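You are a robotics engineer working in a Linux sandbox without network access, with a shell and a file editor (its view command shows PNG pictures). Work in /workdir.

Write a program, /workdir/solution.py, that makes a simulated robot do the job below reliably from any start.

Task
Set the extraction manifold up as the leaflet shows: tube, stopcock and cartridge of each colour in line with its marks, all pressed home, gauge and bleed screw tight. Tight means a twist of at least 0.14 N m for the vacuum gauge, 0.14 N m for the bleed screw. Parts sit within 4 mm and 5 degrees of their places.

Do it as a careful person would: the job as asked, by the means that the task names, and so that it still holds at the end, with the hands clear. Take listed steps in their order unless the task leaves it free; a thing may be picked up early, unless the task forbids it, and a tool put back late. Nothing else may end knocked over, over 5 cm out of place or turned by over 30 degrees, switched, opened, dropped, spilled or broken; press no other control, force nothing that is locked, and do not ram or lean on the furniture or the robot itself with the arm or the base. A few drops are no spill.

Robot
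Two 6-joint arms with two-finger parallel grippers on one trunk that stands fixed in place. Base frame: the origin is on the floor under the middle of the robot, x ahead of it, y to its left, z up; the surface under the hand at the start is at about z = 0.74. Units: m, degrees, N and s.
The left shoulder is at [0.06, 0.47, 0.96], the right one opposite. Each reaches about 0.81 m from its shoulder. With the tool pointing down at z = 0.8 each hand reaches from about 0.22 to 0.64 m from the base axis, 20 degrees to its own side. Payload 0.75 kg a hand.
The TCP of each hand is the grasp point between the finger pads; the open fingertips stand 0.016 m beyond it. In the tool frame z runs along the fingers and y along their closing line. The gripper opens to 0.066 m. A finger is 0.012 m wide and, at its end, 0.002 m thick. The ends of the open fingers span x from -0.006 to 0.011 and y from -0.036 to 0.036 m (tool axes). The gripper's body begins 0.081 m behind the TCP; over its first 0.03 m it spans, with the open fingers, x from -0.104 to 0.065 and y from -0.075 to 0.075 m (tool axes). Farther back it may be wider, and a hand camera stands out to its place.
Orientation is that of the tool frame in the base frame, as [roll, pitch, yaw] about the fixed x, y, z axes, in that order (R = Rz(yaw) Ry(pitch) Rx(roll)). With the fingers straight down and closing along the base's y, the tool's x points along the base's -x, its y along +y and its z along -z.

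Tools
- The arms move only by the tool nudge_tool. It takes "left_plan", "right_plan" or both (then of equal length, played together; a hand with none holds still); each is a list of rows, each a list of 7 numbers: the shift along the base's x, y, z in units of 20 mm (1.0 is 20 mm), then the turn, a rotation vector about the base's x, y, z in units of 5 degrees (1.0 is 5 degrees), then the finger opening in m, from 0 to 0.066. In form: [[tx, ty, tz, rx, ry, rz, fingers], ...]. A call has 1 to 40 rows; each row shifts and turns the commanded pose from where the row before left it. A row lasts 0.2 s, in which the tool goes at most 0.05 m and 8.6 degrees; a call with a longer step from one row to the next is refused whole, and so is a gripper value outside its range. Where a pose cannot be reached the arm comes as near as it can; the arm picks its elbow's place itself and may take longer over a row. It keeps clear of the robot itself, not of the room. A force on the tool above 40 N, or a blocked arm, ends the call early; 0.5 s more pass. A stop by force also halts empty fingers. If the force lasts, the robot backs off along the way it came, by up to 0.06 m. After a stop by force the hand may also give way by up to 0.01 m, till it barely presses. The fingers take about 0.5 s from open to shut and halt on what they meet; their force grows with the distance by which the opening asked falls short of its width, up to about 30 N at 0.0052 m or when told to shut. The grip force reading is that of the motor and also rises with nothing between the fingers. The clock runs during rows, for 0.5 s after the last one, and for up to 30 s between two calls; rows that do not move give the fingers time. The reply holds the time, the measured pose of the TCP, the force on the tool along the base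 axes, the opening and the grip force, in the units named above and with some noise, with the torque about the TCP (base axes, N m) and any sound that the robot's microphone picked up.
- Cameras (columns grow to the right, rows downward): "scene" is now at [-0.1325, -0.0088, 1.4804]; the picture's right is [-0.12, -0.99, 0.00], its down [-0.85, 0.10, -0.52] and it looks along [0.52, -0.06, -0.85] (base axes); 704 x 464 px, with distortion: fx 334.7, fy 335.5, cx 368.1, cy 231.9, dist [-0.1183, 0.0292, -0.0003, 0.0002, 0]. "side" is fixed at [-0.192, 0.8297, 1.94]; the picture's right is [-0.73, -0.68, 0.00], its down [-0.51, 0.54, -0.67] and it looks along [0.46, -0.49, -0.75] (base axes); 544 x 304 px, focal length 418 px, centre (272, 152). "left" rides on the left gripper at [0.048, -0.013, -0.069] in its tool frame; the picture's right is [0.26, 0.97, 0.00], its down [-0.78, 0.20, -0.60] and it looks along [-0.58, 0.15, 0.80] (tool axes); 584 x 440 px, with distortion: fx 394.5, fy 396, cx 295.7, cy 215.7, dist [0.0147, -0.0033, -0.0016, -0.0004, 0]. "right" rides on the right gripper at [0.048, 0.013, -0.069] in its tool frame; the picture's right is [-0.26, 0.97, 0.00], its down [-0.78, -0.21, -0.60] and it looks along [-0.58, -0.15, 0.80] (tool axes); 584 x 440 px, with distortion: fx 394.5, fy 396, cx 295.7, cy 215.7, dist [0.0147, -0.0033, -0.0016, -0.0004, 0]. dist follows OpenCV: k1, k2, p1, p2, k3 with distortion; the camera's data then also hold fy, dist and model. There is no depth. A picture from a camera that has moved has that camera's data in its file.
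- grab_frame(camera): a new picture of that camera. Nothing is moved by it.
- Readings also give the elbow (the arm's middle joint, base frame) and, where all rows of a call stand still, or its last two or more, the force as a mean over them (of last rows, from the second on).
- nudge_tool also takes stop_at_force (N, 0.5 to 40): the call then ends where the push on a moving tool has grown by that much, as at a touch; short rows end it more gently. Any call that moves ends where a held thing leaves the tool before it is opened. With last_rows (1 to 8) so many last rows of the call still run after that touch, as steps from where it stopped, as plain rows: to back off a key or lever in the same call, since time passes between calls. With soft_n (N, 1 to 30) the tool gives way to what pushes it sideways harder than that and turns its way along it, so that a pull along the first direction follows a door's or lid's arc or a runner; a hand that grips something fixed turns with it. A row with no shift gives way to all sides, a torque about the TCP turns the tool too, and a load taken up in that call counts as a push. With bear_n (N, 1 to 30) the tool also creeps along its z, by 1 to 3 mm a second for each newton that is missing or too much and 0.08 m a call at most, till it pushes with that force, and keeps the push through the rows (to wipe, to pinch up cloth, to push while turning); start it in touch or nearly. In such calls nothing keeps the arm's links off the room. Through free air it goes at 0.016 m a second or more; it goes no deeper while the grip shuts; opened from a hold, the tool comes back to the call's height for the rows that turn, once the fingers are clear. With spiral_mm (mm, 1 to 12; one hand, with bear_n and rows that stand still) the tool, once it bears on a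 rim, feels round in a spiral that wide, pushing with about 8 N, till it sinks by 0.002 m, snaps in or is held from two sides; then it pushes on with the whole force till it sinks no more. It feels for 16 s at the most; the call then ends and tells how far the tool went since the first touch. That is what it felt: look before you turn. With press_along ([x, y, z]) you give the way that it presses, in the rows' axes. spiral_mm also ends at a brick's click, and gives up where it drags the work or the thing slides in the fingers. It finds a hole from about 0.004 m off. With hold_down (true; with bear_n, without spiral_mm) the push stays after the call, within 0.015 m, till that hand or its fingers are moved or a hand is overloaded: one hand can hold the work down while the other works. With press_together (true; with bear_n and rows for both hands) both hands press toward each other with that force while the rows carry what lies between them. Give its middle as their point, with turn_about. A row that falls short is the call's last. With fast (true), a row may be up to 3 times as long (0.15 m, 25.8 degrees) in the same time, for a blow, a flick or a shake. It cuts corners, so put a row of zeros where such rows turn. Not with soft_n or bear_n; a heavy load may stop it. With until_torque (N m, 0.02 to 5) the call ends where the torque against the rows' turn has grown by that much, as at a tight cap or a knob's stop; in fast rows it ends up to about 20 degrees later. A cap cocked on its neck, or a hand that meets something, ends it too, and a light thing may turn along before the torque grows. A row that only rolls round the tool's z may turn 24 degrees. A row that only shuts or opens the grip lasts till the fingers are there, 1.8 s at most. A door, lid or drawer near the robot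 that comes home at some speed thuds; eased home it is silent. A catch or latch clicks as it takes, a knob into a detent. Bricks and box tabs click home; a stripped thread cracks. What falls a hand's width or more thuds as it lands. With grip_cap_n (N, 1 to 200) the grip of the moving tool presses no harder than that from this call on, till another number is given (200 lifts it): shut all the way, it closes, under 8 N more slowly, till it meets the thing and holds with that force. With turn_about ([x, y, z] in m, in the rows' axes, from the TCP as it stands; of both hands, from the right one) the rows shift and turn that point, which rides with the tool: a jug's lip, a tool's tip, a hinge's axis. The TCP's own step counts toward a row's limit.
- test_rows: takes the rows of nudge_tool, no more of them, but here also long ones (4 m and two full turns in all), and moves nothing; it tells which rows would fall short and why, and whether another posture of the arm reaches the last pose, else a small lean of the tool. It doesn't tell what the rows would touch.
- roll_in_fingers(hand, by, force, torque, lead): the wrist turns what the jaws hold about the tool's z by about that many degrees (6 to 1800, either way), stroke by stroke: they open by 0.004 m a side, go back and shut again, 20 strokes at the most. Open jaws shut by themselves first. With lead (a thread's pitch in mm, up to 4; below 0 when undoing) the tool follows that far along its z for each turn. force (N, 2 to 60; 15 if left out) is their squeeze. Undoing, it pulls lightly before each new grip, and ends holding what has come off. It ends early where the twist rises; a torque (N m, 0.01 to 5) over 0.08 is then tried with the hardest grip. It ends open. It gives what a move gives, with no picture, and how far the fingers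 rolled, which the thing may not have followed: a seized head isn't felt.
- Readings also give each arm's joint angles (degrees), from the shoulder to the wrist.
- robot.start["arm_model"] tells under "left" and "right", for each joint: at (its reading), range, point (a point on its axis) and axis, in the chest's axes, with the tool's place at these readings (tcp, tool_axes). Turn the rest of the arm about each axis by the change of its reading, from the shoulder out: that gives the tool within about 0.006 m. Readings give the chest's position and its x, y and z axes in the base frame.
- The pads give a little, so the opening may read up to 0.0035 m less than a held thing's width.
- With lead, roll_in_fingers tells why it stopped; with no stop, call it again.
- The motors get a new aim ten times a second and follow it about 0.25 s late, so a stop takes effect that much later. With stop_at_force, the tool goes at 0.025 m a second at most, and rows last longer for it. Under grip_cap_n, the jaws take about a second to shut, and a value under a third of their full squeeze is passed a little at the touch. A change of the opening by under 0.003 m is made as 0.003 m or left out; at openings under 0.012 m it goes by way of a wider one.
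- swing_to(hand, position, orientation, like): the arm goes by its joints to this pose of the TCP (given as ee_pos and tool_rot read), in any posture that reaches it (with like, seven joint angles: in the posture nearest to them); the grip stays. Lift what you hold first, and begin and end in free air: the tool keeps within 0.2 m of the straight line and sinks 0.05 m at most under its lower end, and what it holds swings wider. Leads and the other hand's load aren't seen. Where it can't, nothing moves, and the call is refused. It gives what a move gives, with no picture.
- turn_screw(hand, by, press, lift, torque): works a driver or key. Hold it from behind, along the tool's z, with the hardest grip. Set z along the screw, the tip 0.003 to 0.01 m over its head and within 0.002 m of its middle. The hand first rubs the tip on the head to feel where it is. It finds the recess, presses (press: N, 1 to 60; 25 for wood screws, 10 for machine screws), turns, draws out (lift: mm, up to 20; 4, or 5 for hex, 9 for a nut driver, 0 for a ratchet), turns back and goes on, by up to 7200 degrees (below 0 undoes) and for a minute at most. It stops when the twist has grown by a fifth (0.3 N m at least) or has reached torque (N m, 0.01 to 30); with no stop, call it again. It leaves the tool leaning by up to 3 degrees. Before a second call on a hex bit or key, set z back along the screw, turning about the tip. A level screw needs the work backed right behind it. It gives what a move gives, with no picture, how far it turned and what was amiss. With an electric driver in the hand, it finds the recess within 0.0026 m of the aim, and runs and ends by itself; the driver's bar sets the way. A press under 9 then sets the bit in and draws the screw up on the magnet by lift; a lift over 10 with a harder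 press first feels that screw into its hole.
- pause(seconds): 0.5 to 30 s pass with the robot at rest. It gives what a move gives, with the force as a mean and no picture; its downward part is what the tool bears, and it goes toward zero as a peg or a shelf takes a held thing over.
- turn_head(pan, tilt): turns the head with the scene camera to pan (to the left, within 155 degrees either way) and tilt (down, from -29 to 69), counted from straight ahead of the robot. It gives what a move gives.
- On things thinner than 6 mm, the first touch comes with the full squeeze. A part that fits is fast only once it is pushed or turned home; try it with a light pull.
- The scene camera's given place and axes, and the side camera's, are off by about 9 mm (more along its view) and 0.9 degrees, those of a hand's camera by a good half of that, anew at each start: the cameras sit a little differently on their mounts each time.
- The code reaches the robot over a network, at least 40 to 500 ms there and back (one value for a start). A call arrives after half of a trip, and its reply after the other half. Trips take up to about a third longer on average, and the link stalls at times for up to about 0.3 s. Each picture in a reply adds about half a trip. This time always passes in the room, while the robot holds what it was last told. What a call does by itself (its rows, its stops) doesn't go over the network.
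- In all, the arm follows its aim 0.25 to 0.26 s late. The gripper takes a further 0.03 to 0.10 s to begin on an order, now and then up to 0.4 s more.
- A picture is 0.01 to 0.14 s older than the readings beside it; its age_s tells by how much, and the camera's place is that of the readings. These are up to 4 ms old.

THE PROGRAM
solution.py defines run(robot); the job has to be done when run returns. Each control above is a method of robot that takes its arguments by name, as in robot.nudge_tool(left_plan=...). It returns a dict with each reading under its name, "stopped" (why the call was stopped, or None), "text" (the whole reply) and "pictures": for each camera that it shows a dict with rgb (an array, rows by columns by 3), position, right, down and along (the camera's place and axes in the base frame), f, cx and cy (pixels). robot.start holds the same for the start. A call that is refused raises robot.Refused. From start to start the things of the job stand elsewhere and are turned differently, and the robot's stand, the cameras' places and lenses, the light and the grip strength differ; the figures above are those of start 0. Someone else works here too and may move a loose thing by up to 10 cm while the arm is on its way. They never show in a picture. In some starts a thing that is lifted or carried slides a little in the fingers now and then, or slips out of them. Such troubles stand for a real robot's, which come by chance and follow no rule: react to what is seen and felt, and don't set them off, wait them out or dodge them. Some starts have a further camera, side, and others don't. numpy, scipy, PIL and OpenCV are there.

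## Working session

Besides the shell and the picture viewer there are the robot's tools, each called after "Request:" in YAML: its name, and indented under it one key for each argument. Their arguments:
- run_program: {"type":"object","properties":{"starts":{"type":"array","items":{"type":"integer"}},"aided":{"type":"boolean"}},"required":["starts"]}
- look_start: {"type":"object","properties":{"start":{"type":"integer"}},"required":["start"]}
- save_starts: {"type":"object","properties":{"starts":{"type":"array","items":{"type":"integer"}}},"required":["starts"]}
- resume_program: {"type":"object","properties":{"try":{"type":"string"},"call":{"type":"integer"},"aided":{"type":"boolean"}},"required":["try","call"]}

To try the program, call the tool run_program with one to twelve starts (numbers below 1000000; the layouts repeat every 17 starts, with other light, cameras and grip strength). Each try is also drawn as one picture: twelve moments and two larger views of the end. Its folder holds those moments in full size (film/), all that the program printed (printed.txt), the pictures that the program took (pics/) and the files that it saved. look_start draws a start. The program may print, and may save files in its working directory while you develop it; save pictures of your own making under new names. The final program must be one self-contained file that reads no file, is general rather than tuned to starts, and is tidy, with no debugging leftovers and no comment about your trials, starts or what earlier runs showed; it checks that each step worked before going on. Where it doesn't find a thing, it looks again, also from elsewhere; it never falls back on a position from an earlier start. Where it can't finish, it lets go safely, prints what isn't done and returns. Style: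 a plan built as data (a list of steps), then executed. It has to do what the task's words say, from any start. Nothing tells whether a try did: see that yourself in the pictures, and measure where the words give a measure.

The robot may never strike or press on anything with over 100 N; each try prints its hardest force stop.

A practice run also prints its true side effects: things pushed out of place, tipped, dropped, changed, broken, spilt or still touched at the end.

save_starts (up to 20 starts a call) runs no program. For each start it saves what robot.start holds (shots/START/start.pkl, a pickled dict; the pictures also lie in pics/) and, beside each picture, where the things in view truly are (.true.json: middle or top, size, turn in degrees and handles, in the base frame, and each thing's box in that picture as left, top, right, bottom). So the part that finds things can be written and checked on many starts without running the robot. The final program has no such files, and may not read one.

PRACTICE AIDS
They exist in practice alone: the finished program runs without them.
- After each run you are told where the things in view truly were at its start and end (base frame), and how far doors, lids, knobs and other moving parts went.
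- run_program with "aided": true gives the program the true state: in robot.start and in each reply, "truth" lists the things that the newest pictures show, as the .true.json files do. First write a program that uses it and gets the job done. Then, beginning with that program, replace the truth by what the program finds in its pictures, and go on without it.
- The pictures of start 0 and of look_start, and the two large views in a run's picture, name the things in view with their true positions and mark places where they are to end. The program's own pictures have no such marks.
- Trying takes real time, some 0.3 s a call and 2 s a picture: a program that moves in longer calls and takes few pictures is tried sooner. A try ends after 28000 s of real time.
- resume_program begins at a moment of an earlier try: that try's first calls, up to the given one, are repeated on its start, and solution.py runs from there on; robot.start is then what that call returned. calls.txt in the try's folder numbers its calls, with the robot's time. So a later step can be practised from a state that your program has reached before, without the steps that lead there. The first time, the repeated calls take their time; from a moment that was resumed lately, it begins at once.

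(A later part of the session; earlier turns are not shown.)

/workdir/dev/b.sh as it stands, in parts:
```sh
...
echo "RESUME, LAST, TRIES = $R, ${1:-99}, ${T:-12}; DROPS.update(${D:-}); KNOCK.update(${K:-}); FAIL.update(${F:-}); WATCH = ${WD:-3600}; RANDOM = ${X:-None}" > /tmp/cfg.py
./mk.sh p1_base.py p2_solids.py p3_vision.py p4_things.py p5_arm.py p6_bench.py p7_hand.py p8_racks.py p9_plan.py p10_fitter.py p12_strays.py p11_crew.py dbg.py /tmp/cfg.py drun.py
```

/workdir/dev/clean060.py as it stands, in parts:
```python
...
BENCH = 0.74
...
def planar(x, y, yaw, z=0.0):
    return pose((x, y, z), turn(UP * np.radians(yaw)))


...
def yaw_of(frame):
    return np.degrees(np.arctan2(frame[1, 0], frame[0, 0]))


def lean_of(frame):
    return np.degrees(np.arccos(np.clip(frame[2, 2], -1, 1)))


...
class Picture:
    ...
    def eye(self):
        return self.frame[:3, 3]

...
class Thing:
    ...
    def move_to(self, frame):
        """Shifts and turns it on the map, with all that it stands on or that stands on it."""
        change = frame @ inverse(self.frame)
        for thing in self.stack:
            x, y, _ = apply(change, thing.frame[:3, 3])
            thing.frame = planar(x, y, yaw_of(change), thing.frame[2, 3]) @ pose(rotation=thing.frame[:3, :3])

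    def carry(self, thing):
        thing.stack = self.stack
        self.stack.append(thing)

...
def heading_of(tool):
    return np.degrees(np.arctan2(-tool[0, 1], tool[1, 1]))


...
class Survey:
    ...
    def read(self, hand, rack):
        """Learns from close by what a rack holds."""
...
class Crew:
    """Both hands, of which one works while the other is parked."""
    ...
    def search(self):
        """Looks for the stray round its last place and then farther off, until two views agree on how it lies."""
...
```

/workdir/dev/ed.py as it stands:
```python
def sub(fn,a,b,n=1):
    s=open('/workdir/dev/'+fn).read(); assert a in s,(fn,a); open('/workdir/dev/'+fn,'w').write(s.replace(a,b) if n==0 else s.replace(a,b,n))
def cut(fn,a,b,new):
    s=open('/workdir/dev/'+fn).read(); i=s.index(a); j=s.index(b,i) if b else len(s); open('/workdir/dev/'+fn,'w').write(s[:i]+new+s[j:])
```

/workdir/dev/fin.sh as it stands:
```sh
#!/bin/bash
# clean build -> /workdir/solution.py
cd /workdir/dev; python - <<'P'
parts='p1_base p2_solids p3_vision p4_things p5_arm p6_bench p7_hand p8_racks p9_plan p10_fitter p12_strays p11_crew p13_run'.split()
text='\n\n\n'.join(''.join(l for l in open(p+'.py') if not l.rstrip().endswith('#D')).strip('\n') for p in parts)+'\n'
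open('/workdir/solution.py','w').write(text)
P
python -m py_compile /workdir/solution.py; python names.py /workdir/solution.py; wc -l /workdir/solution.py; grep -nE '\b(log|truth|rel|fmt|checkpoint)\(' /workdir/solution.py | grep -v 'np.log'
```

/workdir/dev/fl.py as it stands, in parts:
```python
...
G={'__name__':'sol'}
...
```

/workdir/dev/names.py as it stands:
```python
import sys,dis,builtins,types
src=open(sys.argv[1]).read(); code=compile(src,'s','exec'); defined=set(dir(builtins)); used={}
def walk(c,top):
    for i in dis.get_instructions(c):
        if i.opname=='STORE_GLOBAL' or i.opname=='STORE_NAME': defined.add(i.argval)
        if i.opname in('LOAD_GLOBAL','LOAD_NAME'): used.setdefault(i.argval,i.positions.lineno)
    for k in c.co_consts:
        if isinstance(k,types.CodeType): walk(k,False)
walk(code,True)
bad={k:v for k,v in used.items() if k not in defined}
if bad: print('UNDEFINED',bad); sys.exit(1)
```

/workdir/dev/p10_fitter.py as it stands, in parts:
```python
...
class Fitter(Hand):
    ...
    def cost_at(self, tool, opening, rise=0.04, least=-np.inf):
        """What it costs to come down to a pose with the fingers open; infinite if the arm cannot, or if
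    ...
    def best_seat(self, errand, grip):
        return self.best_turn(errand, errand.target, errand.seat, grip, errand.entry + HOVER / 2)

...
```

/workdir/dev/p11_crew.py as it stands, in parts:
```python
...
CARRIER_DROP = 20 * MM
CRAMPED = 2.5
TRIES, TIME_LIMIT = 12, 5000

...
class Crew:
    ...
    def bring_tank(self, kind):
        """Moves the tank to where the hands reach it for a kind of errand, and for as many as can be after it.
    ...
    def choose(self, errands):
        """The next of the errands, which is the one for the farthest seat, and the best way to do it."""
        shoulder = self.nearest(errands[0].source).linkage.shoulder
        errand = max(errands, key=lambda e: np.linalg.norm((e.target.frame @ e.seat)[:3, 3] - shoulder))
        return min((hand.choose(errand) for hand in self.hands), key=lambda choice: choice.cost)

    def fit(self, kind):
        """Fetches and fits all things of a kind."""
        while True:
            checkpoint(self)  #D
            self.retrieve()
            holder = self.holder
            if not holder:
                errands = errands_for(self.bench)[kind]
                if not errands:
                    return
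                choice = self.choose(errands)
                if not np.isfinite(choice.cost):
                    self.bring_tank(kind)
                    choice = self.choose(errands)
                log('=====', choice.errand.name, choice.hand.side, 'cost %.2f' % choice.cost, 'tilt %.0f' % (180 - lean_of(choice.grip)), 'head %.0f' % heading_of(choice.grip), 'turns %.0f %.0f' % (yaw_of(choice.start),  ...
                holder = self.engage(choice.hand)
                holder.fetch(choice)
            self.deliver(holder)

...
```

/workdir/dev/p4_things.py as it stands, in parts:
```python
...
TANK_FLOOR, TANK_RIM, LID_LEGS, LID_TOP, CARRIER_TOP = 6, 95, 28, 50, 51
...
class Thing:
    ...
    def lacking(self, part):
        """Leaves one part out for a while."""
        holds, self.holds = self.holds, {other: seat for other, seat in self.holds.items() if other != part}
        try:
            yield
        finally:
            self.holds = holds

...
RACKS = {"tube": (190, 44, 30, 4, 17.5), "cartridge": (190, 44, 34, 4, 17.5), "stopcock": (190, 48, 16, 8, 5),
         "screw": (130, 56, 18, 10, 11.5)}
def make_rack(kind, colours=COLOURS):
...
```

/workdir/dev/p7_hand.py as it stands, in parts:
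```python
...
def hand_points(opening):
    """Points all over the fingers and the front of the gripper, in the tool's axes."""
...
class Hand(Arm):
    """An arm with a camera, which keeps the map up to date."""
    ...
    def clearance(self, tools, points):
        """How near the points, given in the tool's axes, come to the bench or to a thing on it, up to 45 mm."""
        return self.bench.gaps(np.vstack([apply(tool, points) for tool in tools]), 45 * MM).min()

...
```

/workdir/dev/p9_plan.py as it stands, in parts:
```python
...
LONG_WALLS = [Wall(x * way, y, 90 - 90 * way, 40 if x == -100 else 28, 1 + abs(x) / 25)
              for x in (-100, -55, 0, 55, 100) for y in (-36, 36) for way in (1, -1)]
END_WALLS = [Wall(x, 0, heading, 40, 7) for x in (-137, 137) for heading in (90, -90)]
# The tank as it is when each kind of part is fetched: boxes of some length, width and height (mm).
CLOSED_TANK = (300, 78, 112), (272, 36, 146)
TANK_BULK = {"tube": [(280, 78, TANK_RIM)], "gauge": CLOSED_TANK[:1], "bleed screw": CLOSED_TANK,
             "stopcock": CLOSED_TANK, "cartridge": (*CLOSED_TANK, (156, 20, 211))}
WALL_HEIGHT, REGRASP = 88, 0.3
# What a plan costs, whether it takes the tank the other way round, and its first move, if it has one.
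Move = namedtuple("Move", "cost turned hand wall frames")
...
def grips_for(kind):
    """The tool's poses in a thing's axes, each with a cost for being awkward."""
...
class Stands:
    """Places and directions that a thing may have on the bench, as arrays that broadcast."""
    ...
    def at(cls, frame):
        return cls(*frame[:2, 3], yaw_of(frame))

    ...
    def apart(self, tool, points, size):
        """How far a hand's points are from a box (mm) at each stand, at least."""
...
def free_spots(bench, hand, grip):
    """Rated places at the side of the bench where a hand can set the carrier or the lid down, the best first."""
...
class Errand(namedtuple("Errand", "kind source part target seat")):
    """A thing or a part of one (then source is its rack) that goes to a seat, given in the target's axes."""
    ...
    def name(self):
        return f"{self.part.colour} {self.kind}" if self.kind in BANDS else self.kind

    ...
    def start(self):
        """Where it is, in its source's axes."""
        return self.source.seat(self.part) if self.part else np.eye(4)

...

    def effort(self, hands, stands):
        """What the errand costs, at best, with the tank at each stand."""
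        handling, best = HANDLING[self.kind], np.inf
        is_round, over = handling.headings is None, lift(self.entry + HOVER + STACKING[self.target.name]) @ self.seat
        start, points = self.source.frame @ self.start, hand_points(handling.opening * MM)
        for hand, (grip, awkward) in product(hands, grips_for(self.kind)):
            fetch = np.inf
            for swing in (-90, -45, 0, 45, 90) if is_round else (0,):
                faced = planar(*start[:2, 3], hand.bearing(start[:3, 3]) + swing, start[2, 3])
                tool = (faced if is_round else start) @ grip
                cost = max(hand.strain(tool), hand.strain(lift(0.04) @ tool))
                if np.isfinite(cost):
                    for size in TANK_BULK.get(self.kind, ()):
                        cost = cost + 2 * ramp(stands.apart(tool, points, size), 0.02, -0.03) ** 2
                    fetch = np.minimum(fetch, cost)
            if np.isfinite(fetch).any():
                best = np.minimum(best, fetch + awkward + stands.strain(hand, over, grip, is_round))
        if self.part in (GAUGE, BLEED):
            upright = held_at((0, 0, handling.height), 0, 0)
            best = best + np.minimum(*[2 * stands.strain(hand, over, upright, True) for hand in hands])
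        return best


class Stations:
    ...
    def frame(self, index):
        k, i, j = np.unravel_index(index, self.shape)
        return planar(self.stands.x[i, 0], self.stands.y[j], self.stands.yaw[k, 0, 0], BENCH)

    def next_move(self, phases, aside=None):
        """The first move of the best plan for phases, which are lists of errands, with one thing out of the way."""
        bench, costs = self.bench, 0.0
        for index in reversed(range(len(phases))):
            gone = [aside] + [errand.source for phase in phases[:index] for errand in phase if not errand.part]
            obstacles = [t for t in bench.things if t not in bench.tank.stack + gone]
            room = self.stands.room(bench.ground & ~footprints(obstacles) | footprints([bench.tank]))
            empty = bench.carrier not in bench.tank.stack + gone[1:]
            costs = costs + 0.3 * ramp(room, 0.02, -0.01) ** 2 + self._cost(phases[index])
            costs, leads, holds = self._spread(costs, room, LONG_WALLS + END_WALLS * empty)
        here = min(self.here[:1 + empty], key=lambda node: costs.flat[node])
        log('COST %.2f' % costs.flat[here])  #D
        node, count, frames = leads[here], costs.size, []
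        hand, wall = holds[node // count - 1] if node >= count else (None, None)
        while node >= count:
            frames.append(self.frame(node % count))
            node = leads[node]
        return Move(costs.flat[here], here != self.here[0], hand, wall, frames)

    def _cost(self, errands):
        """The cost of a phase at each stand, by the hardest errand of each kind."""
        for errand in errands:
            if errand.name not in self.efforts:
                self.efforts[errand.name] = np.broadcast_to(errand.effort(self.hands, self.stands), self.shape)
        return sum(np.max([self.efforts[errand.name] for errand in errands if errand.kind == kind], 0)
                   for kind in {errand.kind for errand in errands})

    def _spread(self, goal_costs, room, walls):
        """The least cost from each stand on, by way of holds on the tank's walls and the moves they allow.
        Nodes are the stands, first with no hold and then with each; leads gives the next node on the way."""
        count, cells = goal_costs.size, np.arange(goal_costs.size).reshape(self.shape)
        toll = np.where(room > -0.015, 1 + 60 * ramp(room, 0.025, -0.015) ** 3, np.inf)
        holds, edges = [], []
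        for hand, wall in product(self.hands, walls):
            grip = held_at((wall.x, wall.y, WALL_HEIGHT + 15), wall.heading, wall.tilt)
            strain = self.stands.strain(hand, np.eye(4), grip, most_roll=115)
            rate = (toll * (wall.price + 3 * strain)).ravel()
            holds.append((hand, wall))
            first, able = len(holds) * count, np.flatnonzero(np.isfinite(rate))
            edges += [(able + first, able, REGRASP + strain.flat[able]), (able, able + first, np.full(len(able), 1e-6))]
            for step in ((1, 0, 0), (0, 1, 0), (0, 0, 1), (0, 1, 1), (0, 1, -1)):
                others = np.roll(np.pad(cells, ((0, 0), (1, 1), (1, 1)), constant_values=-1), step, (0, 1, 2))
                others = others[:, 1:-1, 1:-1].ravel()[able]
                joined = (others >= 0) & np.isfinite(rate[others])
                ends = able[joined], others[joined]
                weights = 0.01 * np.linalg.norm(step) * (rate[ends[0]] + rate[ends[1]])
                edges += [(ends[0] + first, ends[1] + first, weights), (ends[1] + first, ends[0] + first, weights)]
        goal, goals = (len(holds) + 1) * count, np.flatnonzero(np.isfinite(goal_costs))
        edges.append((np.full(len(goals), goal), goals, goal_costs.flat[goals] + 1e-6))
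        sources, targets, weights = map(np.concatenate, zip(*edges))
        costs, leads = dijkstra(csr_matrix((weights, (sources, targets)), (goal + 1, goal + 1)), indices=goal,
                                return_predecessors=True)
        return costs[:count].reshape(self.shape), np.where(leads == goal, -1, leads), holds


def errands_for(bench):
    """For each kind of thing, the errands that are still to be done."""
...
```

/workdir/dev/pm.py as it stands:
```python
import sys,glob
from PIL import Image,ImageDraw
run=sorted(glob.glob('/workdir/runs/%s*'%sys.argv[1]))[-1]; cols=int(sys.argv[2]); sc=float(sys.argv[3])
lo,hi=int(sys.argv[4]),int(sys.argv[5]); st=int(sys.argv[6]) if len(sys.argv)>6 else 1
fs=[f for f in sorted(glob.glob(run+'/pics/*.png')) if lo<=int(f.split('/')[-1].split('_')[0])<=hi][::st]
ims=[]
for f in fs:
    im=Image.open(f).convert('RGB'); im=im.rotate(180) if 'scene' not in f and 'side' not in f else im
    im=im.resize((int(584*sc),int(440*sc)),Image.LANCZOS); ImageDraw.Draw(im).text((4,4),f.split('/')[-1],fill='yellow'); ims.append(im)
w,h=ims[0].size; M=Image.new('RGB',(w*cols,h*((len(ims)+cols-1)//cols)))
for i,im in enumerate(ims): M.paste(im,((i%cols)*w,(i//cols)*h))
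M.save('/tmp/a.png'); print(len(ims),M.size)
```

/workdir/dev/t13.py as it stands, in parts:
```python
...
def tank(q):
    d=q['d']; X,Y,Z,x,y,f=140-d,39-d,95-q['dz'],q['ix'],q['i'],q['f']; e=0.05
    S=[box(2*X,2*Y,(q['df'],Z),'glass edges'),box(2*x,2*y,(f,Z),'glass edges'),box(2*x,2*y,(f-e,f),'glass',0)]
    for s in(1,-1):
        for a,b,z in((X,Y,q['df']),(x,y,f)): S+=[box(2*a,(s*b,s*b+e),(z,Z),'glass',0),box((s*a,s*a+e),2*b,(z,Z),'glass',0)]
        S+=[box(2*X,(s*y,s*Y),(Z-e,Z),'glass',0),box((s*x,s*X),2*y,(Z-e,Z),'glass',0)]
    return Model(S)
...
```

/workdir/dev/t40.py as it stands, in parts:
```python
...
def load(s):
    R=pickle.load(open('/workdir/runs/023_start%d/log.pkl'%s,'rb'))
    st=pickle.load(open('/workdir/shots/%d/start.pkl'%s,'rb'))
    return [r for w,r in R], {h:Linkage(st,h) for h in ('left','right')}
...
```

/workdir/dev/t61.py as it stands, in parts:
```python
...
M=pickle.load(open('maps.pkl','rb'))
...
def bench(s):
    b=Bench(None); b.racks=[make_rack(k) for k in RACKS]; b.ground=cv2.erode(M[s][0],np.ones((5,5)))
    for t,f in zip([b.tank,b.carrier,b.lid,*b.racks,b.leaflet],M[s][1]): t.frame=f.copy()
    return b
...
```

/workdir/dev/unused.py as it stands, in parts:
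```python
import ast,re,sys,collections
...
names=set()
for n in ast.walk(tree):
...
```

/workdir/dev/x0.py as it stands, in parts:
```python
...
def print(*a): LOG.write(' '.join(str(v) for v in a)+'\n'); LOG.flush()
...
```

```bash
cd /workdir/dev; python pm.py 060_start129 3 0.7 72 100; python - <<'E'
from t61 import *
Hand.calibrate=lambda s,d:None
class Rb: start=pickle.load(open('/workdir/shots/0/start.pkl','rb'))
crew=Crew(Rb); b=crew.bench; b.racks=[make_rack(k) for k in RACKS]; b.ground=cv2.erode(M[10][0],np.ones((5,5)))
for t,f in zip([b.tank,b.carrier,b.lid,*b.racks,b.leaflet],M[10][1]): t.frame=f.copy(); print(t.name,f[:2,3].round(3),round(yaw_of(f)))
b.tank.frame=planar(.32,-.055,-102,BENCH); b.carrier.frame=planar(.275,.111,76,BENCH)
e=errands_for(b)['carrier'][0]
for h in crew.hands:
    for g,a in grips_for('carrier'):
        tool=b.carrier.frame@g; pts=hand_points(.056)
        with b.carrier.lacking(None):
            print(h.side,round(heading_of(g)),round(180-lean_of(g)),'%.2f %.2f'%(a,h.cost_at(tool,.056)),'gap %.1f'%(h.clearance([tool],pts)*1e3),'apart %.1f'%(Stands.at(b.tank.frame).apart(tool,pts,(280,78,TANK_RIM))*1e3),'seat %.2f'%h.best_seat(e,g)[0])
E
grep -n "def gaps" -B3 -A22 p6_bench.py; grep -n "def gaps\|def lacking" -A16 p4_things.py
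```

```text
10 (1224, 1232)
tank [ 0.457 -0.132] -11
carrier [0.264 0.11 ] 77
lid [ 0.278 -0.391] -83
tube rack [0.362 0.195] -90
cartridge rack [0.532 0.216] -76
stopcock rack [ 0.386 -0.316] -88
screw rack [ 0.52  -0.318] -59
leaflet [ 0.722 -0.06 ] -96
left 0 0 0.00 1.49 gap -2.8 apart -13.7 seat inf
left 0 8 0.01 1.56 gap -2.7 apart -14.0 seat 0.24
left 0 16 0.02 1.65 gap -2.6 apart -14.0 seat 0.04
left 0 24 0.05 1.78 gap -2.8 apart -13.8 seat 0.03
left 0 8 0.06 0.66 gap 0.7 apart -8.6 seat inf
left 0 16 0.07 0.24 gap 3.5 apart -2.4 seat inf
left 0 24 0.10 0.11 gap 5.0 apart 2.0 seat inf
left 180 0 0.00 1.40 gap -2.7 apart -13.7 seat inf
left 180 8 0.01 1.10 gap -2.8 apart -12.5 seat inf
left 180 16 0.02 0.28 gap 2.1 apart -6.2 seat inf
left 180 24 0.05 0.07 gap 5.7 apart 0.5 seat inf
left 180 8 0.06 1.39 gap -2.6 apart -14.0 seat 0.34
left 180 16 0.07 1.52 gap -2.6 apart -13.9 seat 0.18
left 180 24 0.10 1.59 gap -2.5 apart -13.7 seat 0.15
right 0 0 0.00 inf gap -2.8 apart -13.7 seat 0.23
right 0 8 0.01 inf gap -2.7 apart -14.0 seat 0.24
right 0 16 0.02 1.50 gap -2.6 apart -14.0 seat 0.26
right 0 24 0.05 1.58 gap -2.8 apart -13.8 seat 0.43
right 0 8 0.06 inf gap 0.7 apart -8.6 seat 0.23
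right 0 16 0.07 inf gap 3.5 apart -2.4 seat 0.21
right 0 24 0.10 inf gap 5.0 apart 2.0 seat 0.20
right 180 0 0.00 inf gap -2.7 apart -13.7 seat 0.00
right 180 8 0.01 inf gap -2.8 apart -12.5 seat 0.01
right 180 16 0.02 inf gap 2.1 apart -6.2 seat 0.01
right 180 24 0.05 inf gap 5.7 apart 0.5 seat 0.02
right 180 8 0.06 inf gap -2.6 apart -14.0 seat 0.00
right 180 16 0.07 inf gap -2.6 apart -13.9 seat 0.03
right 180 24 0.10 inf gap -2.5 apart -13.7 seat 0.27
55-                self.tank.frame = planar(*frame[:2, 3], yaw_of(frame), BENCH)
56-                self.tank.carry(stray)
57-
58:    def gaps(self, points, most):
59-        """How far each point is from the bench and from the things on it, up to some distance."""
60-        gaps = np.minimum(points[:, 2] - BENCH, most)
61-        for thing in self.things:
62-            local, corners = apply(inverse(thing.frame), points), thing.bulk.corners
63-            near = ((local > corners.min(0) - most) & (local < corners.max(0) + most)).all(1)
64-            if near.any():
65-                gaps[near] = np.minimum(gaps[near], thing.bulk.gap(local[near]))
66-        return gaps
67-
68-    def slots(self, part):
69-        """The free places for a part in its rack."""
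70-        kind = "screw" if part in (GAUGE, BLEED) else part.kind
71-        rack = next(rack for rack in self.racks if rack.name.startswith(kind))
72-        seats = [seat for other, seat in make_rack(kind).holds.items() if kind != "screw" or other == part]
73-        return [(rack, seat_at(*seat)) for seat in seats
74-                if all(abs(held[0] - seat[0]) > 1 for held in rack.holds.values())]
75-
76-    def holes(self):
77-        """The places in which the stray part is as good as put away."""
78-        part, = self.stray.holds
79-        return self.slots(part) + [(self.carrier, seat_for(part))] * (part.kind == "tube")
80-
105:    def lacking(self, part):
106-        """Leaves one part out for a while."""
107-        holds, self.holds = self.holds, {other: seat for other, seat in self.holds.items() if other != part}
108-        try:
109-            yield
110-        finally:
111-            self.holds = holds
112-
113-    def seat(self, part):
114-        return seat_at(*self.holds[part])
115-
116-
117-def grid(xs, ys, zs, kind, weight=1.0):
118-    return [(x, y, z, kind, weight) for x in xs for y in ys for z in zs]
119-
120-
121-def make_tank():
```

View /tmp/a.png

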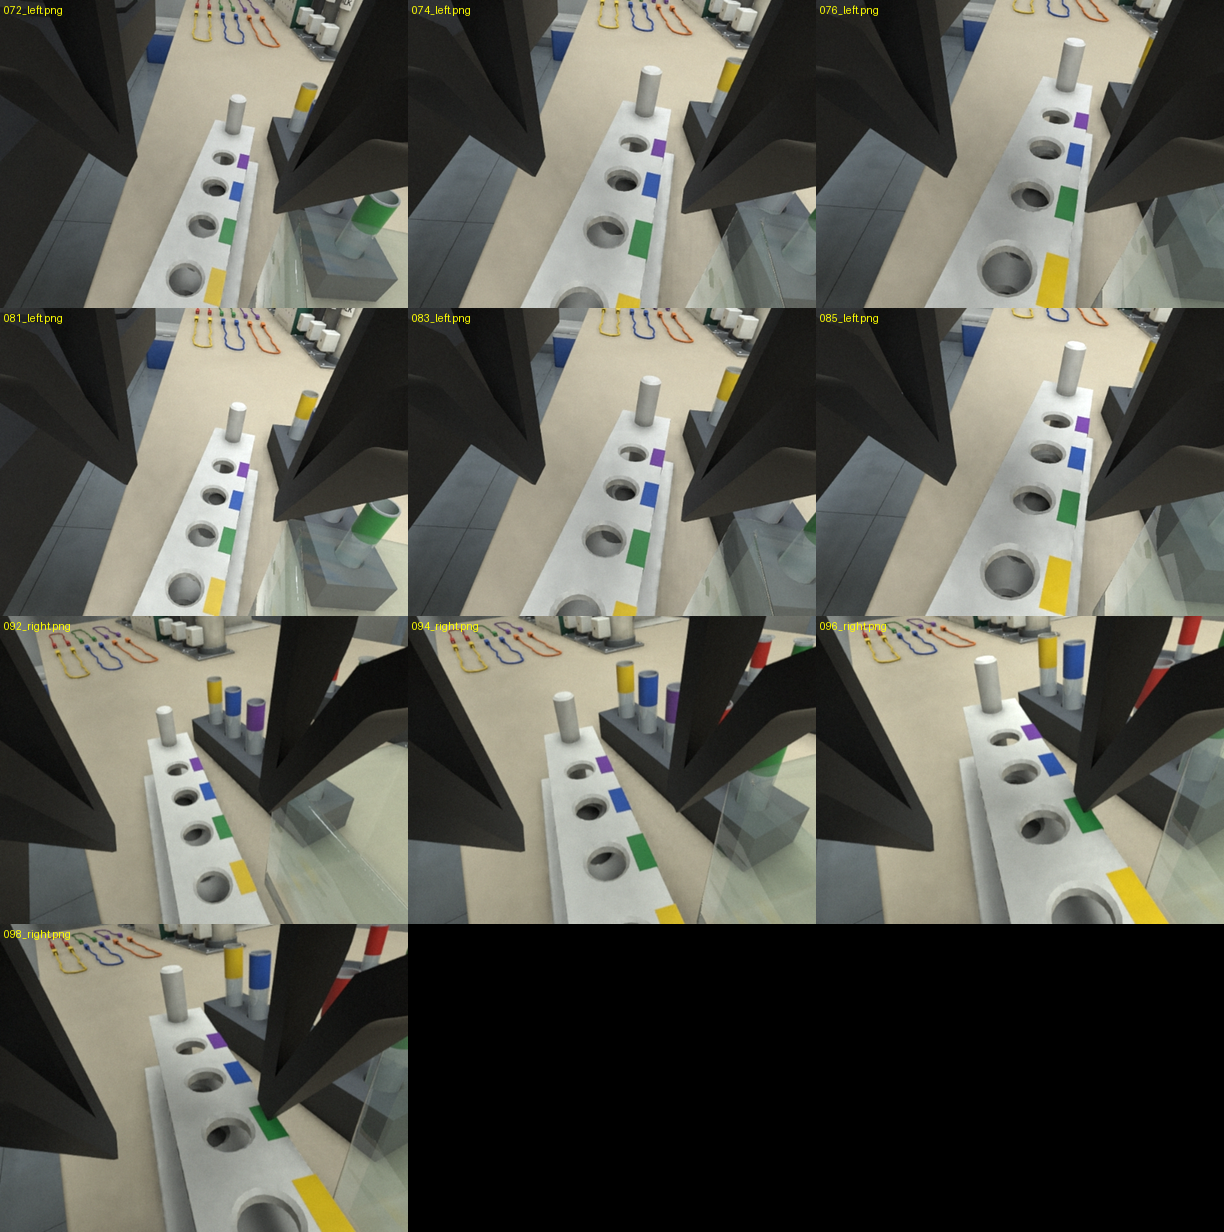

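```bash
cd /workdir/runs; cat 05[2378]_*/log.txt | grep "=====" | python -c "
import sys,re,collections,numpy as np
D=collections.defaultdict(list)
for l in sys.stdin:
    m=re.search(r'(\S+) (left|right) cost (\S+)',l); D[m.group(1)].append(float(m.group(3)))
for k,v in D.items(): print(k,len(v),np.percentile(v,[50,90]).round(2),sorted(v)[-6:])
"; grep -h "COST\|ASIDE" 05[23]_*/log.txt | head -0; for d in 05[23]_*; do echo -n "$d L$(( ${d##*start} % 17 )): "; grep -h "COST\|ASIDE\|MOVE" $d/log.txt | sed -E 's/^\[[0-9]+ [0-9]+s\] //; s/MOVE.*/MOVE/; s/COST //' | tr '\n' ' '; echo; done | cut -c1-150; cd ../dev; grep -l "maps.pkl" *.py | head; sed -n 1,40p drun.py
```

```text
carrier 50 [0.15 0.97] [0.97, 0.98, 0.99, 1.01, 1.01, 1.01]
tube 163 [0.06 0.23] [0.49, 0.52, 0.53, 0.57, 0.6, 0.68]
lid 33 [0.23 0.35] [0.32, 0.33, 0.36, 0.36, 0.37, 0.41]
gauge 36 [0.12 0.26] [0.25, 0.26, 0.27, 0.27, 0.29, 0.29]
screw 30 [0.04 0.1 ] [0.09, 0.09, 0.1, 0.12, 0.12, 0.18]
stopcock 140 [0.04 0.26] [0.43, 0.43, 0.48, 0.51, 0.54, 0.56]
cartridge 129 [0.09 0.21] [0.27, 0.29, 0.31, 0.31, 0.36, 0.71]
052_start68 L0: 1.89 MOVE 1.18 0.97 0.77 
052_start73 L5: 2.15 MOVE 1.33 1.13 0.99 
052_start74 L6: 1.70 MOVE 1.33 1.17 0.87 
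052_start75 L7: 2.20 MOVE 1.81 
052_start77 L9: 1.31 MOVE 1.05 inf inf inf ASIDE lid inf inf ASIDE carrier inf inf ASIDE carrier inf inf ASIDE carrier inf inf ASIDE carrier inf inf A
052_start78 L10: 1.48 1.41 MOVE 0.70 0.57 
052_start79 L11: 1.78 MOVE 1.19 1.07 0.83 
052_start82 L14: 1.57 MOVE 1.16 0.97 0.98 MOVE 0.48 
052_start83 L15: 1.66 MOVE 1.47 MOVE 0.96 
052_start84 L16: 1.22 MOVE 0.60 0.54 0.48 
052_start86 L1: inf 2.57 inf ASIDE carrier 2.90 2.56 2.90 MOVE 2.48 MOVE 2.07 1.94 MOVE 1.52 1.12 MOVE 0.74 
052_start87 L2: 1.28 MOVE 0.69 0.51 0.35 
053_start100 L15: 1.96 MOVE 1.49 MOVE 1.15 0.99 0.73 
053_start101 L16: 1.35 MOVE 0.74 0.64 0.51 
053_start102 L0: 1.32 MOVE 0.92 0.74 0.55 
053_start103 L1: inf 2.77 inf ASIDE carrier inf inf ASIDE lid inf inf inf inf inf inf inf inf inf inf inf 
053_start104 L2: 1.07 MOVE 0.58 0.49 0.33 
053_start105 L3: 3.47 3.47 1.66 ASIDE lid 1.66 MOVE 1.18 1.09 1.06 MOVE 0.44 
053_start106 L4: 1.03 MOVE 0.68 0.55 0.30 
053_start107 L5: 2.54 2.54 1.90 MOVE 1.74 1.63 1.59 MOVE 1.30 
053_start108 L6: 1.70 MOVE 1.36 1.19 0.86 
053_start109 L7: 2.34 MOVE 1.53 1.32 1.17 
053_start110 L8: 4.17 3.60 2.48 ASIDE lid 2.44 MOVE 1.51 1.14 1.06 MOVE 0.65 
053_start111 L9: 1.18 MOVE 0.95 0.82 0.55 
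t29.py
t30.py
t60.py
t61.py
def restore(robot):
    class U(_pk.Unpickler):
        def persistent_load(self, p): return robot if p == 'robot' else globals()[p]
    crew, s = U(open(RESUME, 'rb')).load(); _S.update(s, grabs=0); b = crew.bench
    for h in crew.hands: h.__dict__.setdefault('drags', [4.0])
    if hasattr(b, 'bare'): b.ground = cv2.erode(b.bare, np.ones((5, 5))); crew.aside = []
    b.__dict__.setdefault('stray', None); crew.swings = list(getattr(crew, 'swings', (-15, 75, -35, 35, -75, 15))); crew.__dict__.setdefault('mapped', True)
    for t in b.things: t._models = {}
    for t in b.racks: t.solids = make_rack(t.name[:-5]).solids
    for h in crew.hands:
        if h.linkage.limits[4, 0] < 0: h.linkage.limits += np.radians([8, -8]); h.linkage.limits[3], h.linkage.limits[4, 0] = np.radians((-120, 120)), np.radians(10)
    return crew
def _alarm(*a): raise RuntimeError('watchdog')
def run(robot):
    import signal; signal.signal(signal.SIGALRM, _alarm); signal.alarm(int(WATCH))
    robot = Spy(robot); crew = restore(robot) if RESUME else Crew(robot); first = _S.get('step', 0); trouble = None
    if RANDOM: random_drops(robot, *RANDOM)
    if RESUME: c = make_carrier(); crew.bench.carrier.solids, crew.bench.carrier.own_probes, crew.bench.carrier._models = c.solids, c.own_probes, {}
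    h = crew.holder
    if h and h.width < 3 * MM:
        e, h.load, h.choice = h.choice.errand, None, None; crew.bench.lose(e.source, e.part, h.tool[:3, 3]); trouble = Trouble('old drop')
    for i, (words, step, *args) in list(enumerate(PLAN))[first:LAST]:
        _S['step'] = i; log('######', i, words); checkpoint(crew)
        for attempt in range(TRIES):
            try:
                if trouble: crew.recover(trouble)
                trouble = None; step(crew, *args); break
            except Trouble as t:
                trouble = t; log('TROUBLE', type(t).__name__, t, '@', _tb()); checkpoint(crew)
            except Exception:
                log('CRASH', repr(_sys.exc_info()[1]), _tb()); print('crashed in', words); _dump(); return
        else: print('failed in', words, trouble); _dump(); return
    _dump(); log('DONE')
def _tb():
    import traceback; return '<'.join('%s:%d' % (f.name, f.lineno) for f in traceback.extract_tb(_sys.exc_info()[2])[:0:-1])
def _dump(): _P(open('fits.pkl', 'wb')).dump(_REC)
```

```bash
cd /workdir/dev; cat > /tmp/e.py <<'E'
from ed import *
sub('p9_plan.py','''CLOSED_TANK = (300, 78, 112), (272, 36, 146)
TANK_BULK = {"tube": [(280, 78, TANK_RIM)], "gauge": CLOSED_TANK[:1], "bleed screw": CLOSED_TANK,
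             "stopcock": CLOSED_TANK, "cartridge": (*CLOSED_TANK, (156, 20, 211))}
''','''CLOSED_TANK = (300, 78, 112), (272, 36, 146)
TANK_BULK = {"carrier": [(296, 94, TANK_RIM)], "tube": [(280, 78, TANK_RIM)], "lid": [(280, 78, TANK_RIM)],
             "gauge": CLOSED_TANK[:1], "bleed screw": CLOSED_TANK, "stopcock": CLOSED_TANK,
             "cartridge": (*CLOSED_TANK, (156, 20, 211))}
''')
sub('p9_plan.py','''    def effort(self, hands, stands):
        """What the errand costs, at best, with the tank at each stand."""''','''    def effort(self, hands, stands, bulk):
        """What the errand costs, at best, with the tank at each stand, where its bulk may hinder the fetching."""''')
sub('p9_plan.py','''for size in TANK_BULK.get(self.kind, ()):''','''for size in bulk:''')
sub('p9_plan.py','''self._cost(phases[index])
            costs, leads, holds = self._spread(costs, room, LONG_WALLS + END_WALLS * empty)
''','''self._cost(phases[index], aside)
            walls = [] if bench.lid in bench.tank.stack else LONG_WALLS + END_WALLS * empty
            costs, leads, holds = self._spread(costs, room, walls)
''')
cut('p9_plan.py','''    def _cost(self, errands):''','''    def _spread(''','''    def _cost(self, errands, aside):
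        """The cost of a phase at each stand, by the hardest errand of each kind."""
        hardest = {}
        for errand in errands:
            key = errand.name, errand.source is aside
            if key not in self.efforts:
                bulk = () if errand.source is aside else TANK_BULK[errand.kind]
                self.efforts[key] = np.broadcast_to(errand.effort(self.hands, self.stands, bulk), self.shape)
            hardest[errand.kind] = np.maximum(hardest.get(errand.kind, 0), self.efforts[key])
        return sum(hardest.values())

''')
sub('p11_crew.py','''                if not np.isfinite(choice.cost):
                    self.bring_tank(kind)''','''                if choice.cost > HINDERED:
                    self.bring_tank(kind)''')
sub('p11_crew.py','''CRAMPED = 2.5
''','''# From what cost on a grasp calls for moving the tank, and a plan for the tank for setting something aside.
HINDERED, CRAMPED = 1.1, 2.5
''')
E
cat ed.py; PYTHONPATH=.:$PYTHONPATH python /tmp/e.py; grep -n "def _cost" -A14 p9_plan.py
cat > t122.py <<'E'
from t61 import *
Hand.calibrate=lambda s,d:None
class Rb: start=pickle.load(open('/workdir/shots/0/start.pkl','rb'))
def plan(s,over={},new=True):
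    B=dict(G['TANK_BULK'])
    if not new: G['TANK_BULK']=dict(B,carrier=(),lid=())
    crew=Crew(Rb); b=crew.bench; b.racks=[make_rack(k) for k in RACKS]; b.ground=cv2.erode(M[s][0],np.ones((5,5)))
    for t,f in zip([b.tank,b.carrier,b.lid,*b.racks,b.leaflet],M[s][1]): t.frame=planar(*over[t.name],BENCH) if t.name in over else f.copy()
    out=[]
    def shift(h,tank,wall,frames): tank.move_to(frames[-1]); out.append('m(%.2f %.2f %.0f)'%(*frames[-1][:2,3],yaw_of(frames[-1])))
    def aside(thing):
        c=crew.choose([Errand(thing.name,thing,None,thing,np.eye(4))]); thing.frame=None
        thing.frame=free_spots(b,c.hand,c.grip)[0][1]; crew.aside.append(thing); out.append('aside '+thing.name)
    for h in crew.hands: h.shift_tank=lambda *a,h=h: shift(h,*a)
    crew.engage=lambda h:h; crew.set_aside=aside
    G['log']=lambda *a: out.append(a[0][5:]) if a[0].startswith('COST') and not out else None
    try:
        for kind in ('carrier','tube','lid'):
            crew.bring_tank(kind); c=crew.choose(errands_for(b)[kind]); out.append('[%s %.2f]'%(kind,c.cost))
            if kind!='tube': t=getattr(b,kind); t.frame=b.tank.frame@c.seat; b.tank.carry(t)
            else:
                r=[r for r in b.racks if r.name.startswith('tube')][0]; r.holds={}
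        crew.bring_tank('stopcock')
    except Trouble as t: out.append(str(t))
    G['TANK_BULK']=B
    print(s,'new' if new else 'old',*out,flush=True)
if __name__=='__main__':
  for a in sys.argv[1:]:
    over={}
    if a=='129': s=10; over={'tank':(.459,-.129,168),'carrier':(.275,.111,76),'lid':(.288,-.394,-83),'tube rack':(.377,.191,-91),'cartridge rack':(.544,.211,-75),'stopcock rack':(.398,-.314,-87)}
    elif a=='129b': s=10; over={'tank':(.32,-.055,-102),'carrier':(.275,.111,76),'lid':(.288,-.394,-83),'tube rack':(.377,.191,-91),'cartridge rack':(.544,.211,-75),'stopcock rack':(.398,-.314,-87)}
    else: s=int(a)
    for new in (False,True): plan(s,over,new)
E
(timeout 560 python t122.py 129 129b 10 11 1 0 2 3 4 > /tmp/o1.txt 2>&1 & timeout 560 python t122.py 5 6 7 8 9 12 13 14 15 16 > /tmp/o2.txt 2>&1; wait); cat /tmp/o1.txt /tmp/o2.txt | cut -c1-190
```

```text
def sub(fn,a,b,n=1):
    s=open('/workdir/dev/'+fn).read(); assert a in s,(fn,a); open('/workdir/dev/'+fn,'w').write(s.replace(a,b) if n==0 else s.replace(a,b,n))
def cut(fn,a,b,new):
    s=open('/workdir/dev/'+fn).read(); i=s.index(a); j=s.index(b,i) if b else len(s); open('/workdir/dev/'+fn,'w').write(s[:i]+new+s[j:])
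225:    def _cost(self, errands, aside):
226-        """The cost of a phase at each stand, by the hardest errand of each kind."""
227-        hardest = {}
228-        for errand in errands:
229-            key = errand.name, errand.source is aside
230-            if key not in self.efforts:
231-                bulk = () if errand.source is aside else TANK_BULK[errand.kind]
232-                self.efforts[key] = np.broadcast_to(errand.effort(self.hands, self.stands, bulk), self.shape)
233-            hardest[errand.kind] = np.maximum(hardest.get(errand.kind, 0), self.efforts[key])
234-        return sum(hardest.values())
235-
236-    def _spread(self, goal_costs, room, walls):
237-        """The least cost from each stand on, by way of holds on the tank's walls and the moves they allow.
238-        Nodes are the stands, first with no hold and then with each; leads gives the next node on the way."""
239-        count, cells = goal_costs.size, np.arange(goal_costs.size).reshape(self.shape)
10 old 1.11 [carrier 0.11] m(0.36 -0.03 -42) [tube 0.26] [lid 0.20]
10 new 1.11 [carrier 0.11] m(0.36 -0.03 -42) [tube 0.26] [lid 0.20]
10 old 0.76 [carrier 0.16] [tube 0.45] [lid 0.17]
10 new 1.36 m(0.32 -0.06 68) [carrier 0.07] [tube 0.26] [lid 0.17]
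10 old 1.22 [carrier 0.10] m(0.36 -0.01 -41) [tube 0.16] [lid 0.23]
10 new 1.22 [carrier 0.10] m(0.36 -0.01 -41) [tube 0.16] [lid 0.23]
11 old 1.94 m(0.40 0.02 -85) [carrier 0.25] [tube 0.11] [lid 0.34]
11 new 1.94 m(0.40 0.02 -85) [carrier 0.25] [tube 0.11] [lid 0.34]
1 old inf aside carrier m(0.53 -0.09 -60) m(0.43 0.07 -90) [carrier 0.03] [tube 0.08] m(0.43 -0.05 -90) [lid 0.25]
1 new inf aside carrier m(0.53 -0.09 -60) m(0.43 0.07 -90) [carrier 0.03] [tube 0.08] m(0.43 -0.05 -90) [lid 0.25]
0 old 1.52 m(0.37 -0.03 -96) [carrier 0.12] [tube 0.45] [lid 0.15]
0 new 1.52 m(0.37 -0.03 -96) [carrier 0.12] [tube 0.45] [lid 0.15]
2 old 1.11 m(0.30 -0.03 -91) [carrier 0.05] [tube 0.15] [lid 0.12]
2 new 1.11 m(0.30 -0.03 -91) [carrier 0.05] [tube 0.15] [lid 0.12]
3 old 9.55 aside lid [carrier 0.18] m(0.45 0.05 -130) [tube 0.03] m(0.35 -0.05 -90) [lid 0.27]
3 new 9.74 aside lid [carrier 0.18] m(0.45 0.05 -130) [tube 0.03] m(0.35 -0.05 -90) [lid 0.27]
4 old 1.04 m(0.31 -0.05 -93) [carrier 0.11] [tube 0.22] [lid 0.13]
4 new 1.04 m(0.31 -0.05 -93) [carrier 0.11] [tube 0.22] [lid 0.13]
5 old 2.33 m(0.39 0.03 -84) [carrier 0.14] [tube 0.14] [lid 0.34]
5 new 2.33 m(0.39 0.03 -84) [carrier 0.14] [tube 0.14] [lid 0.34]
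6 old 1.48 m(0.36 -0.01 -84) [carrier 0.09] [tube 0.19] [lid 0.32]
6 new 1.55 m(0.38 -0.01 -74) [carrier 0.11] [tube 0.23] [lid 0.32]
7 old 2.24 m(0.50 0.01 -50) [carrier 0.29] m(0.38 -0.01 -80) [tube 0.21] [lid 0.23]
7 new 2.24 m(0.50 0.01 -50) [carrier 0.29] m(0.38 -0.01 -80) [tube 0.21] [lid 0.23]
8 old inf aside lid m(0.56 0.04 -69) m(0.48 0.04 -99) [carrier 1.44] [tube 0.37] m(0.38 -0.04 -89) [lid 0.11]
8 new inf aside lid aside carrier m(0.54 0.02 -69) m(0.40 0.06 -89) [carrier 0.19] [tube 0.07] m(0.38 -0.02 -89) [lid 0.17]
9 old 1.23 m(0.36 -0.01 -54) [carrier 0.05] [tube 0.20] [lid 0.16]
9 new 1.23 m(0.36 -0.01 -54) [carrier 0.05] [tube 0.20] [lid 0.16]
12 old 5.08 aside lid m(0.32 -0.05 -89) [carrier 0.12] [tube 0.24] [lid 0.09]
12 new 5.33 aside lid m(0.32 -0.05 -89) [carrier 0.12] [tube 0.24] [lid 0.09]
13 old 2.34 m(0.42 0.01 -72) [carrier 0.14] [tube 0.25] [lid 0.40]
13 new 2.34 m(0.42 0.01 -72) [carrier 0.14] [tube 0.25] [lid 0.40]
14 old 1.58 m(0.38 -0.00 -107) [carrier 0.11] [tube 0.14] m(0.32 -0.02 -87) [lid 0.20]
14 new 1.58 m(0.38 -0.00 -107) [carrier 0.11] [tube 0.14] m(0.32 -0.02 -87) [lid 0.20]
15 old 2.07 m(0.38 -0.00 -57) [carrier 0.08] [tube 0.16] [lid 0.29]
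15 new 2.07 m(0.38 -0.00 -57) [carrier 0.08] [tube 0.16] [lid 0.29]
16 old 1.26 m(0.34 0.00 -82) [carrier 0.06] [tube 0.12] [lid 0.16]
16 new 1.26 m(0.34 0.00 -82) [carrier 0.06] [tube 0.12] [lid 0.16]
```

```bash
cd /workdir/dev; ./fin.sh && python unused.py; awk 'length>120' ../solution.py; cp ../solution.py clean061.py; ls ../runs/060_start123/film; cat > endv.py <<'E'
# last hand-camera picture of the cartridge check and the end scene of each try of a run
import sys,glob,re,cv2,numpy as np
out=[]
for d in sorted(glob.glob('/workdir/runs/%s_*'%sys.argv[1])):
    fs=sorted(glob.glob(d+'/film/*'))
    im=cv2.imread(d+'/film.png')[600:1000,16:624]
    f=[x for x in fs if 'scene' in x or True][-1]
    out.append((d,fs))
print(out[0][1])
E
python endv.py 060; python -c "
import cv2,glob
for f in sorted(glob.glob('/workdir/runs/060_start123/film/*'))[-3:]: print(f,cv2.imread(f).shape)"
```

```text
2879 /workdir/solution.py
00_0s.png
01_41s.png
02_100s.png
03_157s.png
04_228s.png
05_318s.png
06_450s.png
07_628s.png
08_870s.png
09_1035s.png
10_1210s.png
11_1375s.png
['/workdir/runs/060_start123/film/00_0s.png', '/workdir/runs/060_start123/film/01_41s.png', '/workdir/runs/060_start123/film/02_100s.png', '/workdir/runs/060_start123/film/03_157s.png', '/workdir/runs/060_start123/film/04_228s.png', '/workdir/runs/060_start123/film/05_318s.png', '/workdir/runs/060_start123/film/06_450s.png', '/workdir/runs/060_start123/film/07_628s.png', '/workdir/runs/060_start123/film/08_870s.png', '/workdir/runs/060_start123/film/09_1035s.png', '/workdir/runs/060_start123/film/10_1210s.png', '/workdir/runs/060_start123/film/11_1375s.png']
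/workdir/runs/060_start123/film/09_1035s.png (400, 640, 3)
/workdir/runs/060_start123/film/10_1210s.png (400, 640, 3)
/workdir/runs/060_start123/film/11_1375s.png (400, 640, 3)
```

```bash
cd /workdir/dev; cat > endv.py <<'E'
# end scene of each try of a run, cropped round the manifold
import sys,glob,re,cv2,numpy as np
out=[]
for d in sorted(glob.glob('/workdir/runs/%s_*'%sys.argv[1])):
    im=cv2.imread(sorted(glob.glob(d+'/film/*'))[-1])
    hsv=cv2.cvtColor(im,cv2.COLOR_BGR2HSV); m=(hsv[...,1]>110)&(hsv[...,2]>70); m[:185]=0; m[350:]=0; m[:,:200]=0; m[:,450:]=0
    ys,xs=np.nonzero(m); cx,cy=int(np.median(xs)),int(np.median(ys))
    c=cv2.resize(im[cy-55:cy+60,cx-85:cx+85],None,fx=2.4,fy=2.4,interpolation=cv2.INTER_CUBIC)
    cv2.putText(c,d.split('start')[-1],(4,18),0,.6,(0,0,255),2); out.append(c)
while len(out)%3: out.append(out[0]*0)
cv2.imwrite('/tmp/a.png',np.vstack([np.hstack(out[i:i+3]) for i in range(0,len(out),3)]))
E
python endv.py 060
```

```text
(no output)
```

View /tmp/a.png

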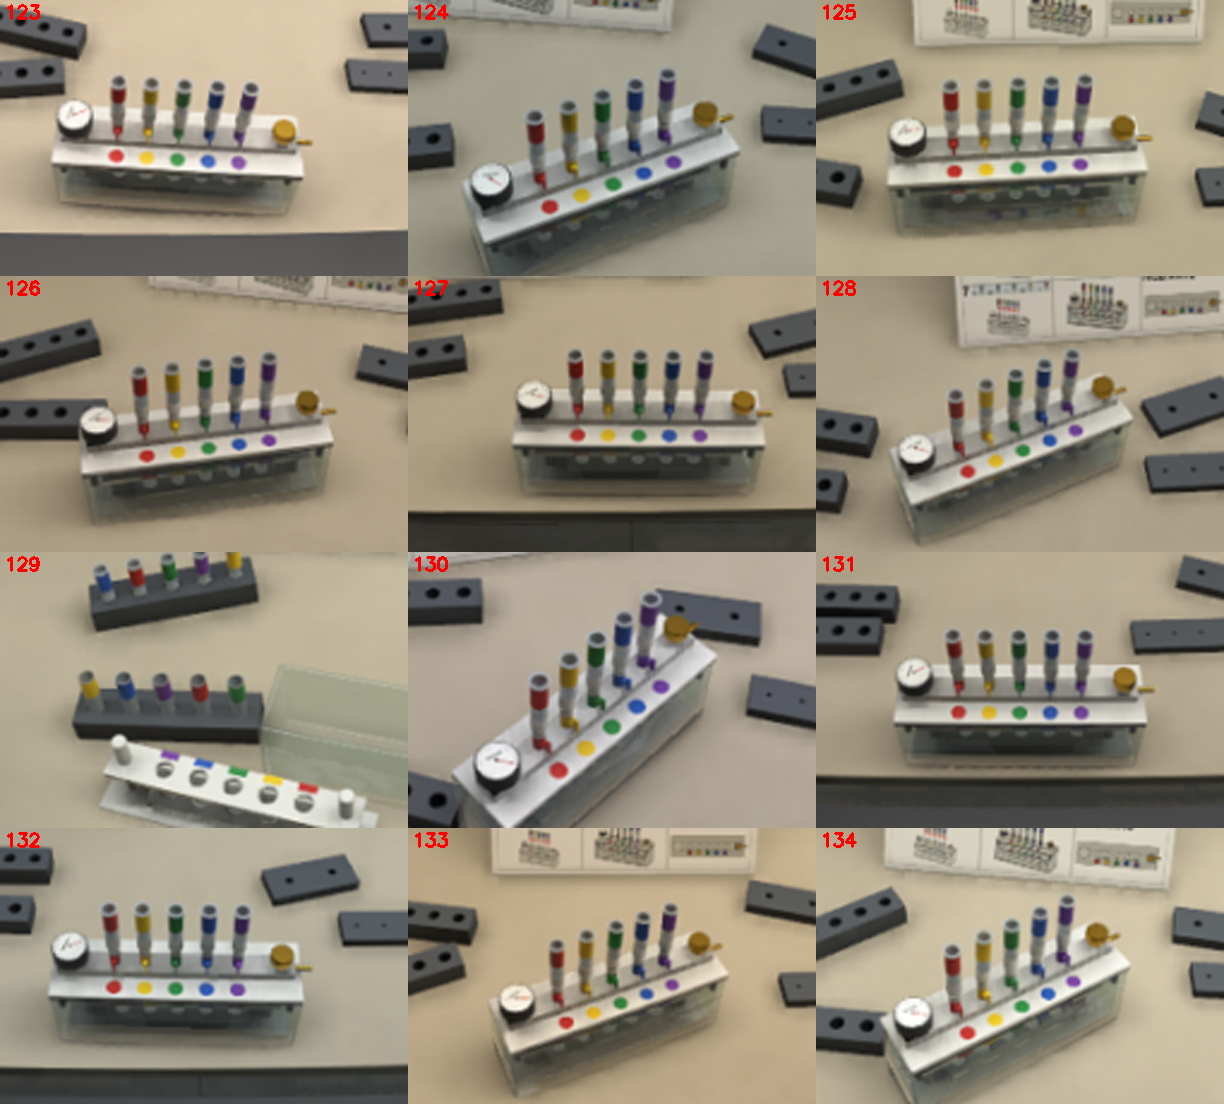

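```bash
cd /workdir/runs; ls 060_start126/pics | grep png | tail -62 | tr '\n' ' '; echo; ls 060_start126/pics | tail -2; cat 060_start126/pics/$(ls 060_start126/pics | grep json | tail -1) | cut -c1-600; echo; grep -h "TRUE .* cartridge in lid" 05[2378]_*/log.txt | wc -l; python - <<'E'
import re,glob,collections
C=collections.Counter()
for f in sorted(glob.glob('/workdir/runs/05[2378]_*/log.txt')):
    ls=open(f).read().split('\n'); snapped=None; last=None
    for i,l in enumerate(ls):
        if '=====' in l: snapped=None
        m=re.search(r'(PUSH|TOP) \d+ (True|False)',l)
        if m: snapped=m.group(2)
        if 'CHECK lid cartridge' in l:
            m=re.search(r'cartridge in lid \[(.*?)\].*foot (\[.*?\])',ls[i+1])
            if m: C[snapped,m.group(1).split()[2],m.group(2)]+=1
for k,v in sorted(C.items(),key=str): print(k,v)
E
```

```text
593_right.png 595_right.png 598_right.png 600_right.png 602_right.png 604_right.png 606_right.png 608_right.png 613_right.png 618_left.png 621_left.png 624_left.png 627_left.png 629_left.png 631_left.png 633_left.png 635_left.png 637_left.png 642_left.png 645_left.png 647_left.png 649_left.png 652_left.png 654_left.png 656_left.png 660_left.png 662_left.png 665_left.png 667_left.png 672_left.png 675_left.png 677_left.png 679_left.png 682_left.png 684_left.png 686_left.png 688_left.png 690_left.png 695_left.png 698_left.png 700_left.png 702_left.png 705_left.png 708_left.png 711_left.png 714_left.png 716_left.png 718_left.png 720_left.png 725_left.png 728_left.png 730_left.png 732_left.png 735_left.png 737_left.png 739_left.png 741_left.png 743_left.png 745_left.png 747_left.png 749_left.png 754_left.png 
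754_left.json
754_left.png
{"position": [0.3548, 0.1057, 1.024], "right": [0.569, 0.8215, -0.0362], "down": [0.5657, -0.359, 0.7424], "along": [0.5969, -0.4429, -0.669], "f": 394.5, "cx": 295.7, "cy": 215.7, "fy": 396.0, "dist": [0.0147, -0.0033, -0.0016, -0.0004, 0], "model": "radial", "age_s": 0.045}

565
('False', '174.', '[0.877, 0.951]') 4
('True', '174.', '[0.877, 0.951]') 76
('True', '174.', '[0.877, 0.952]') 18
```

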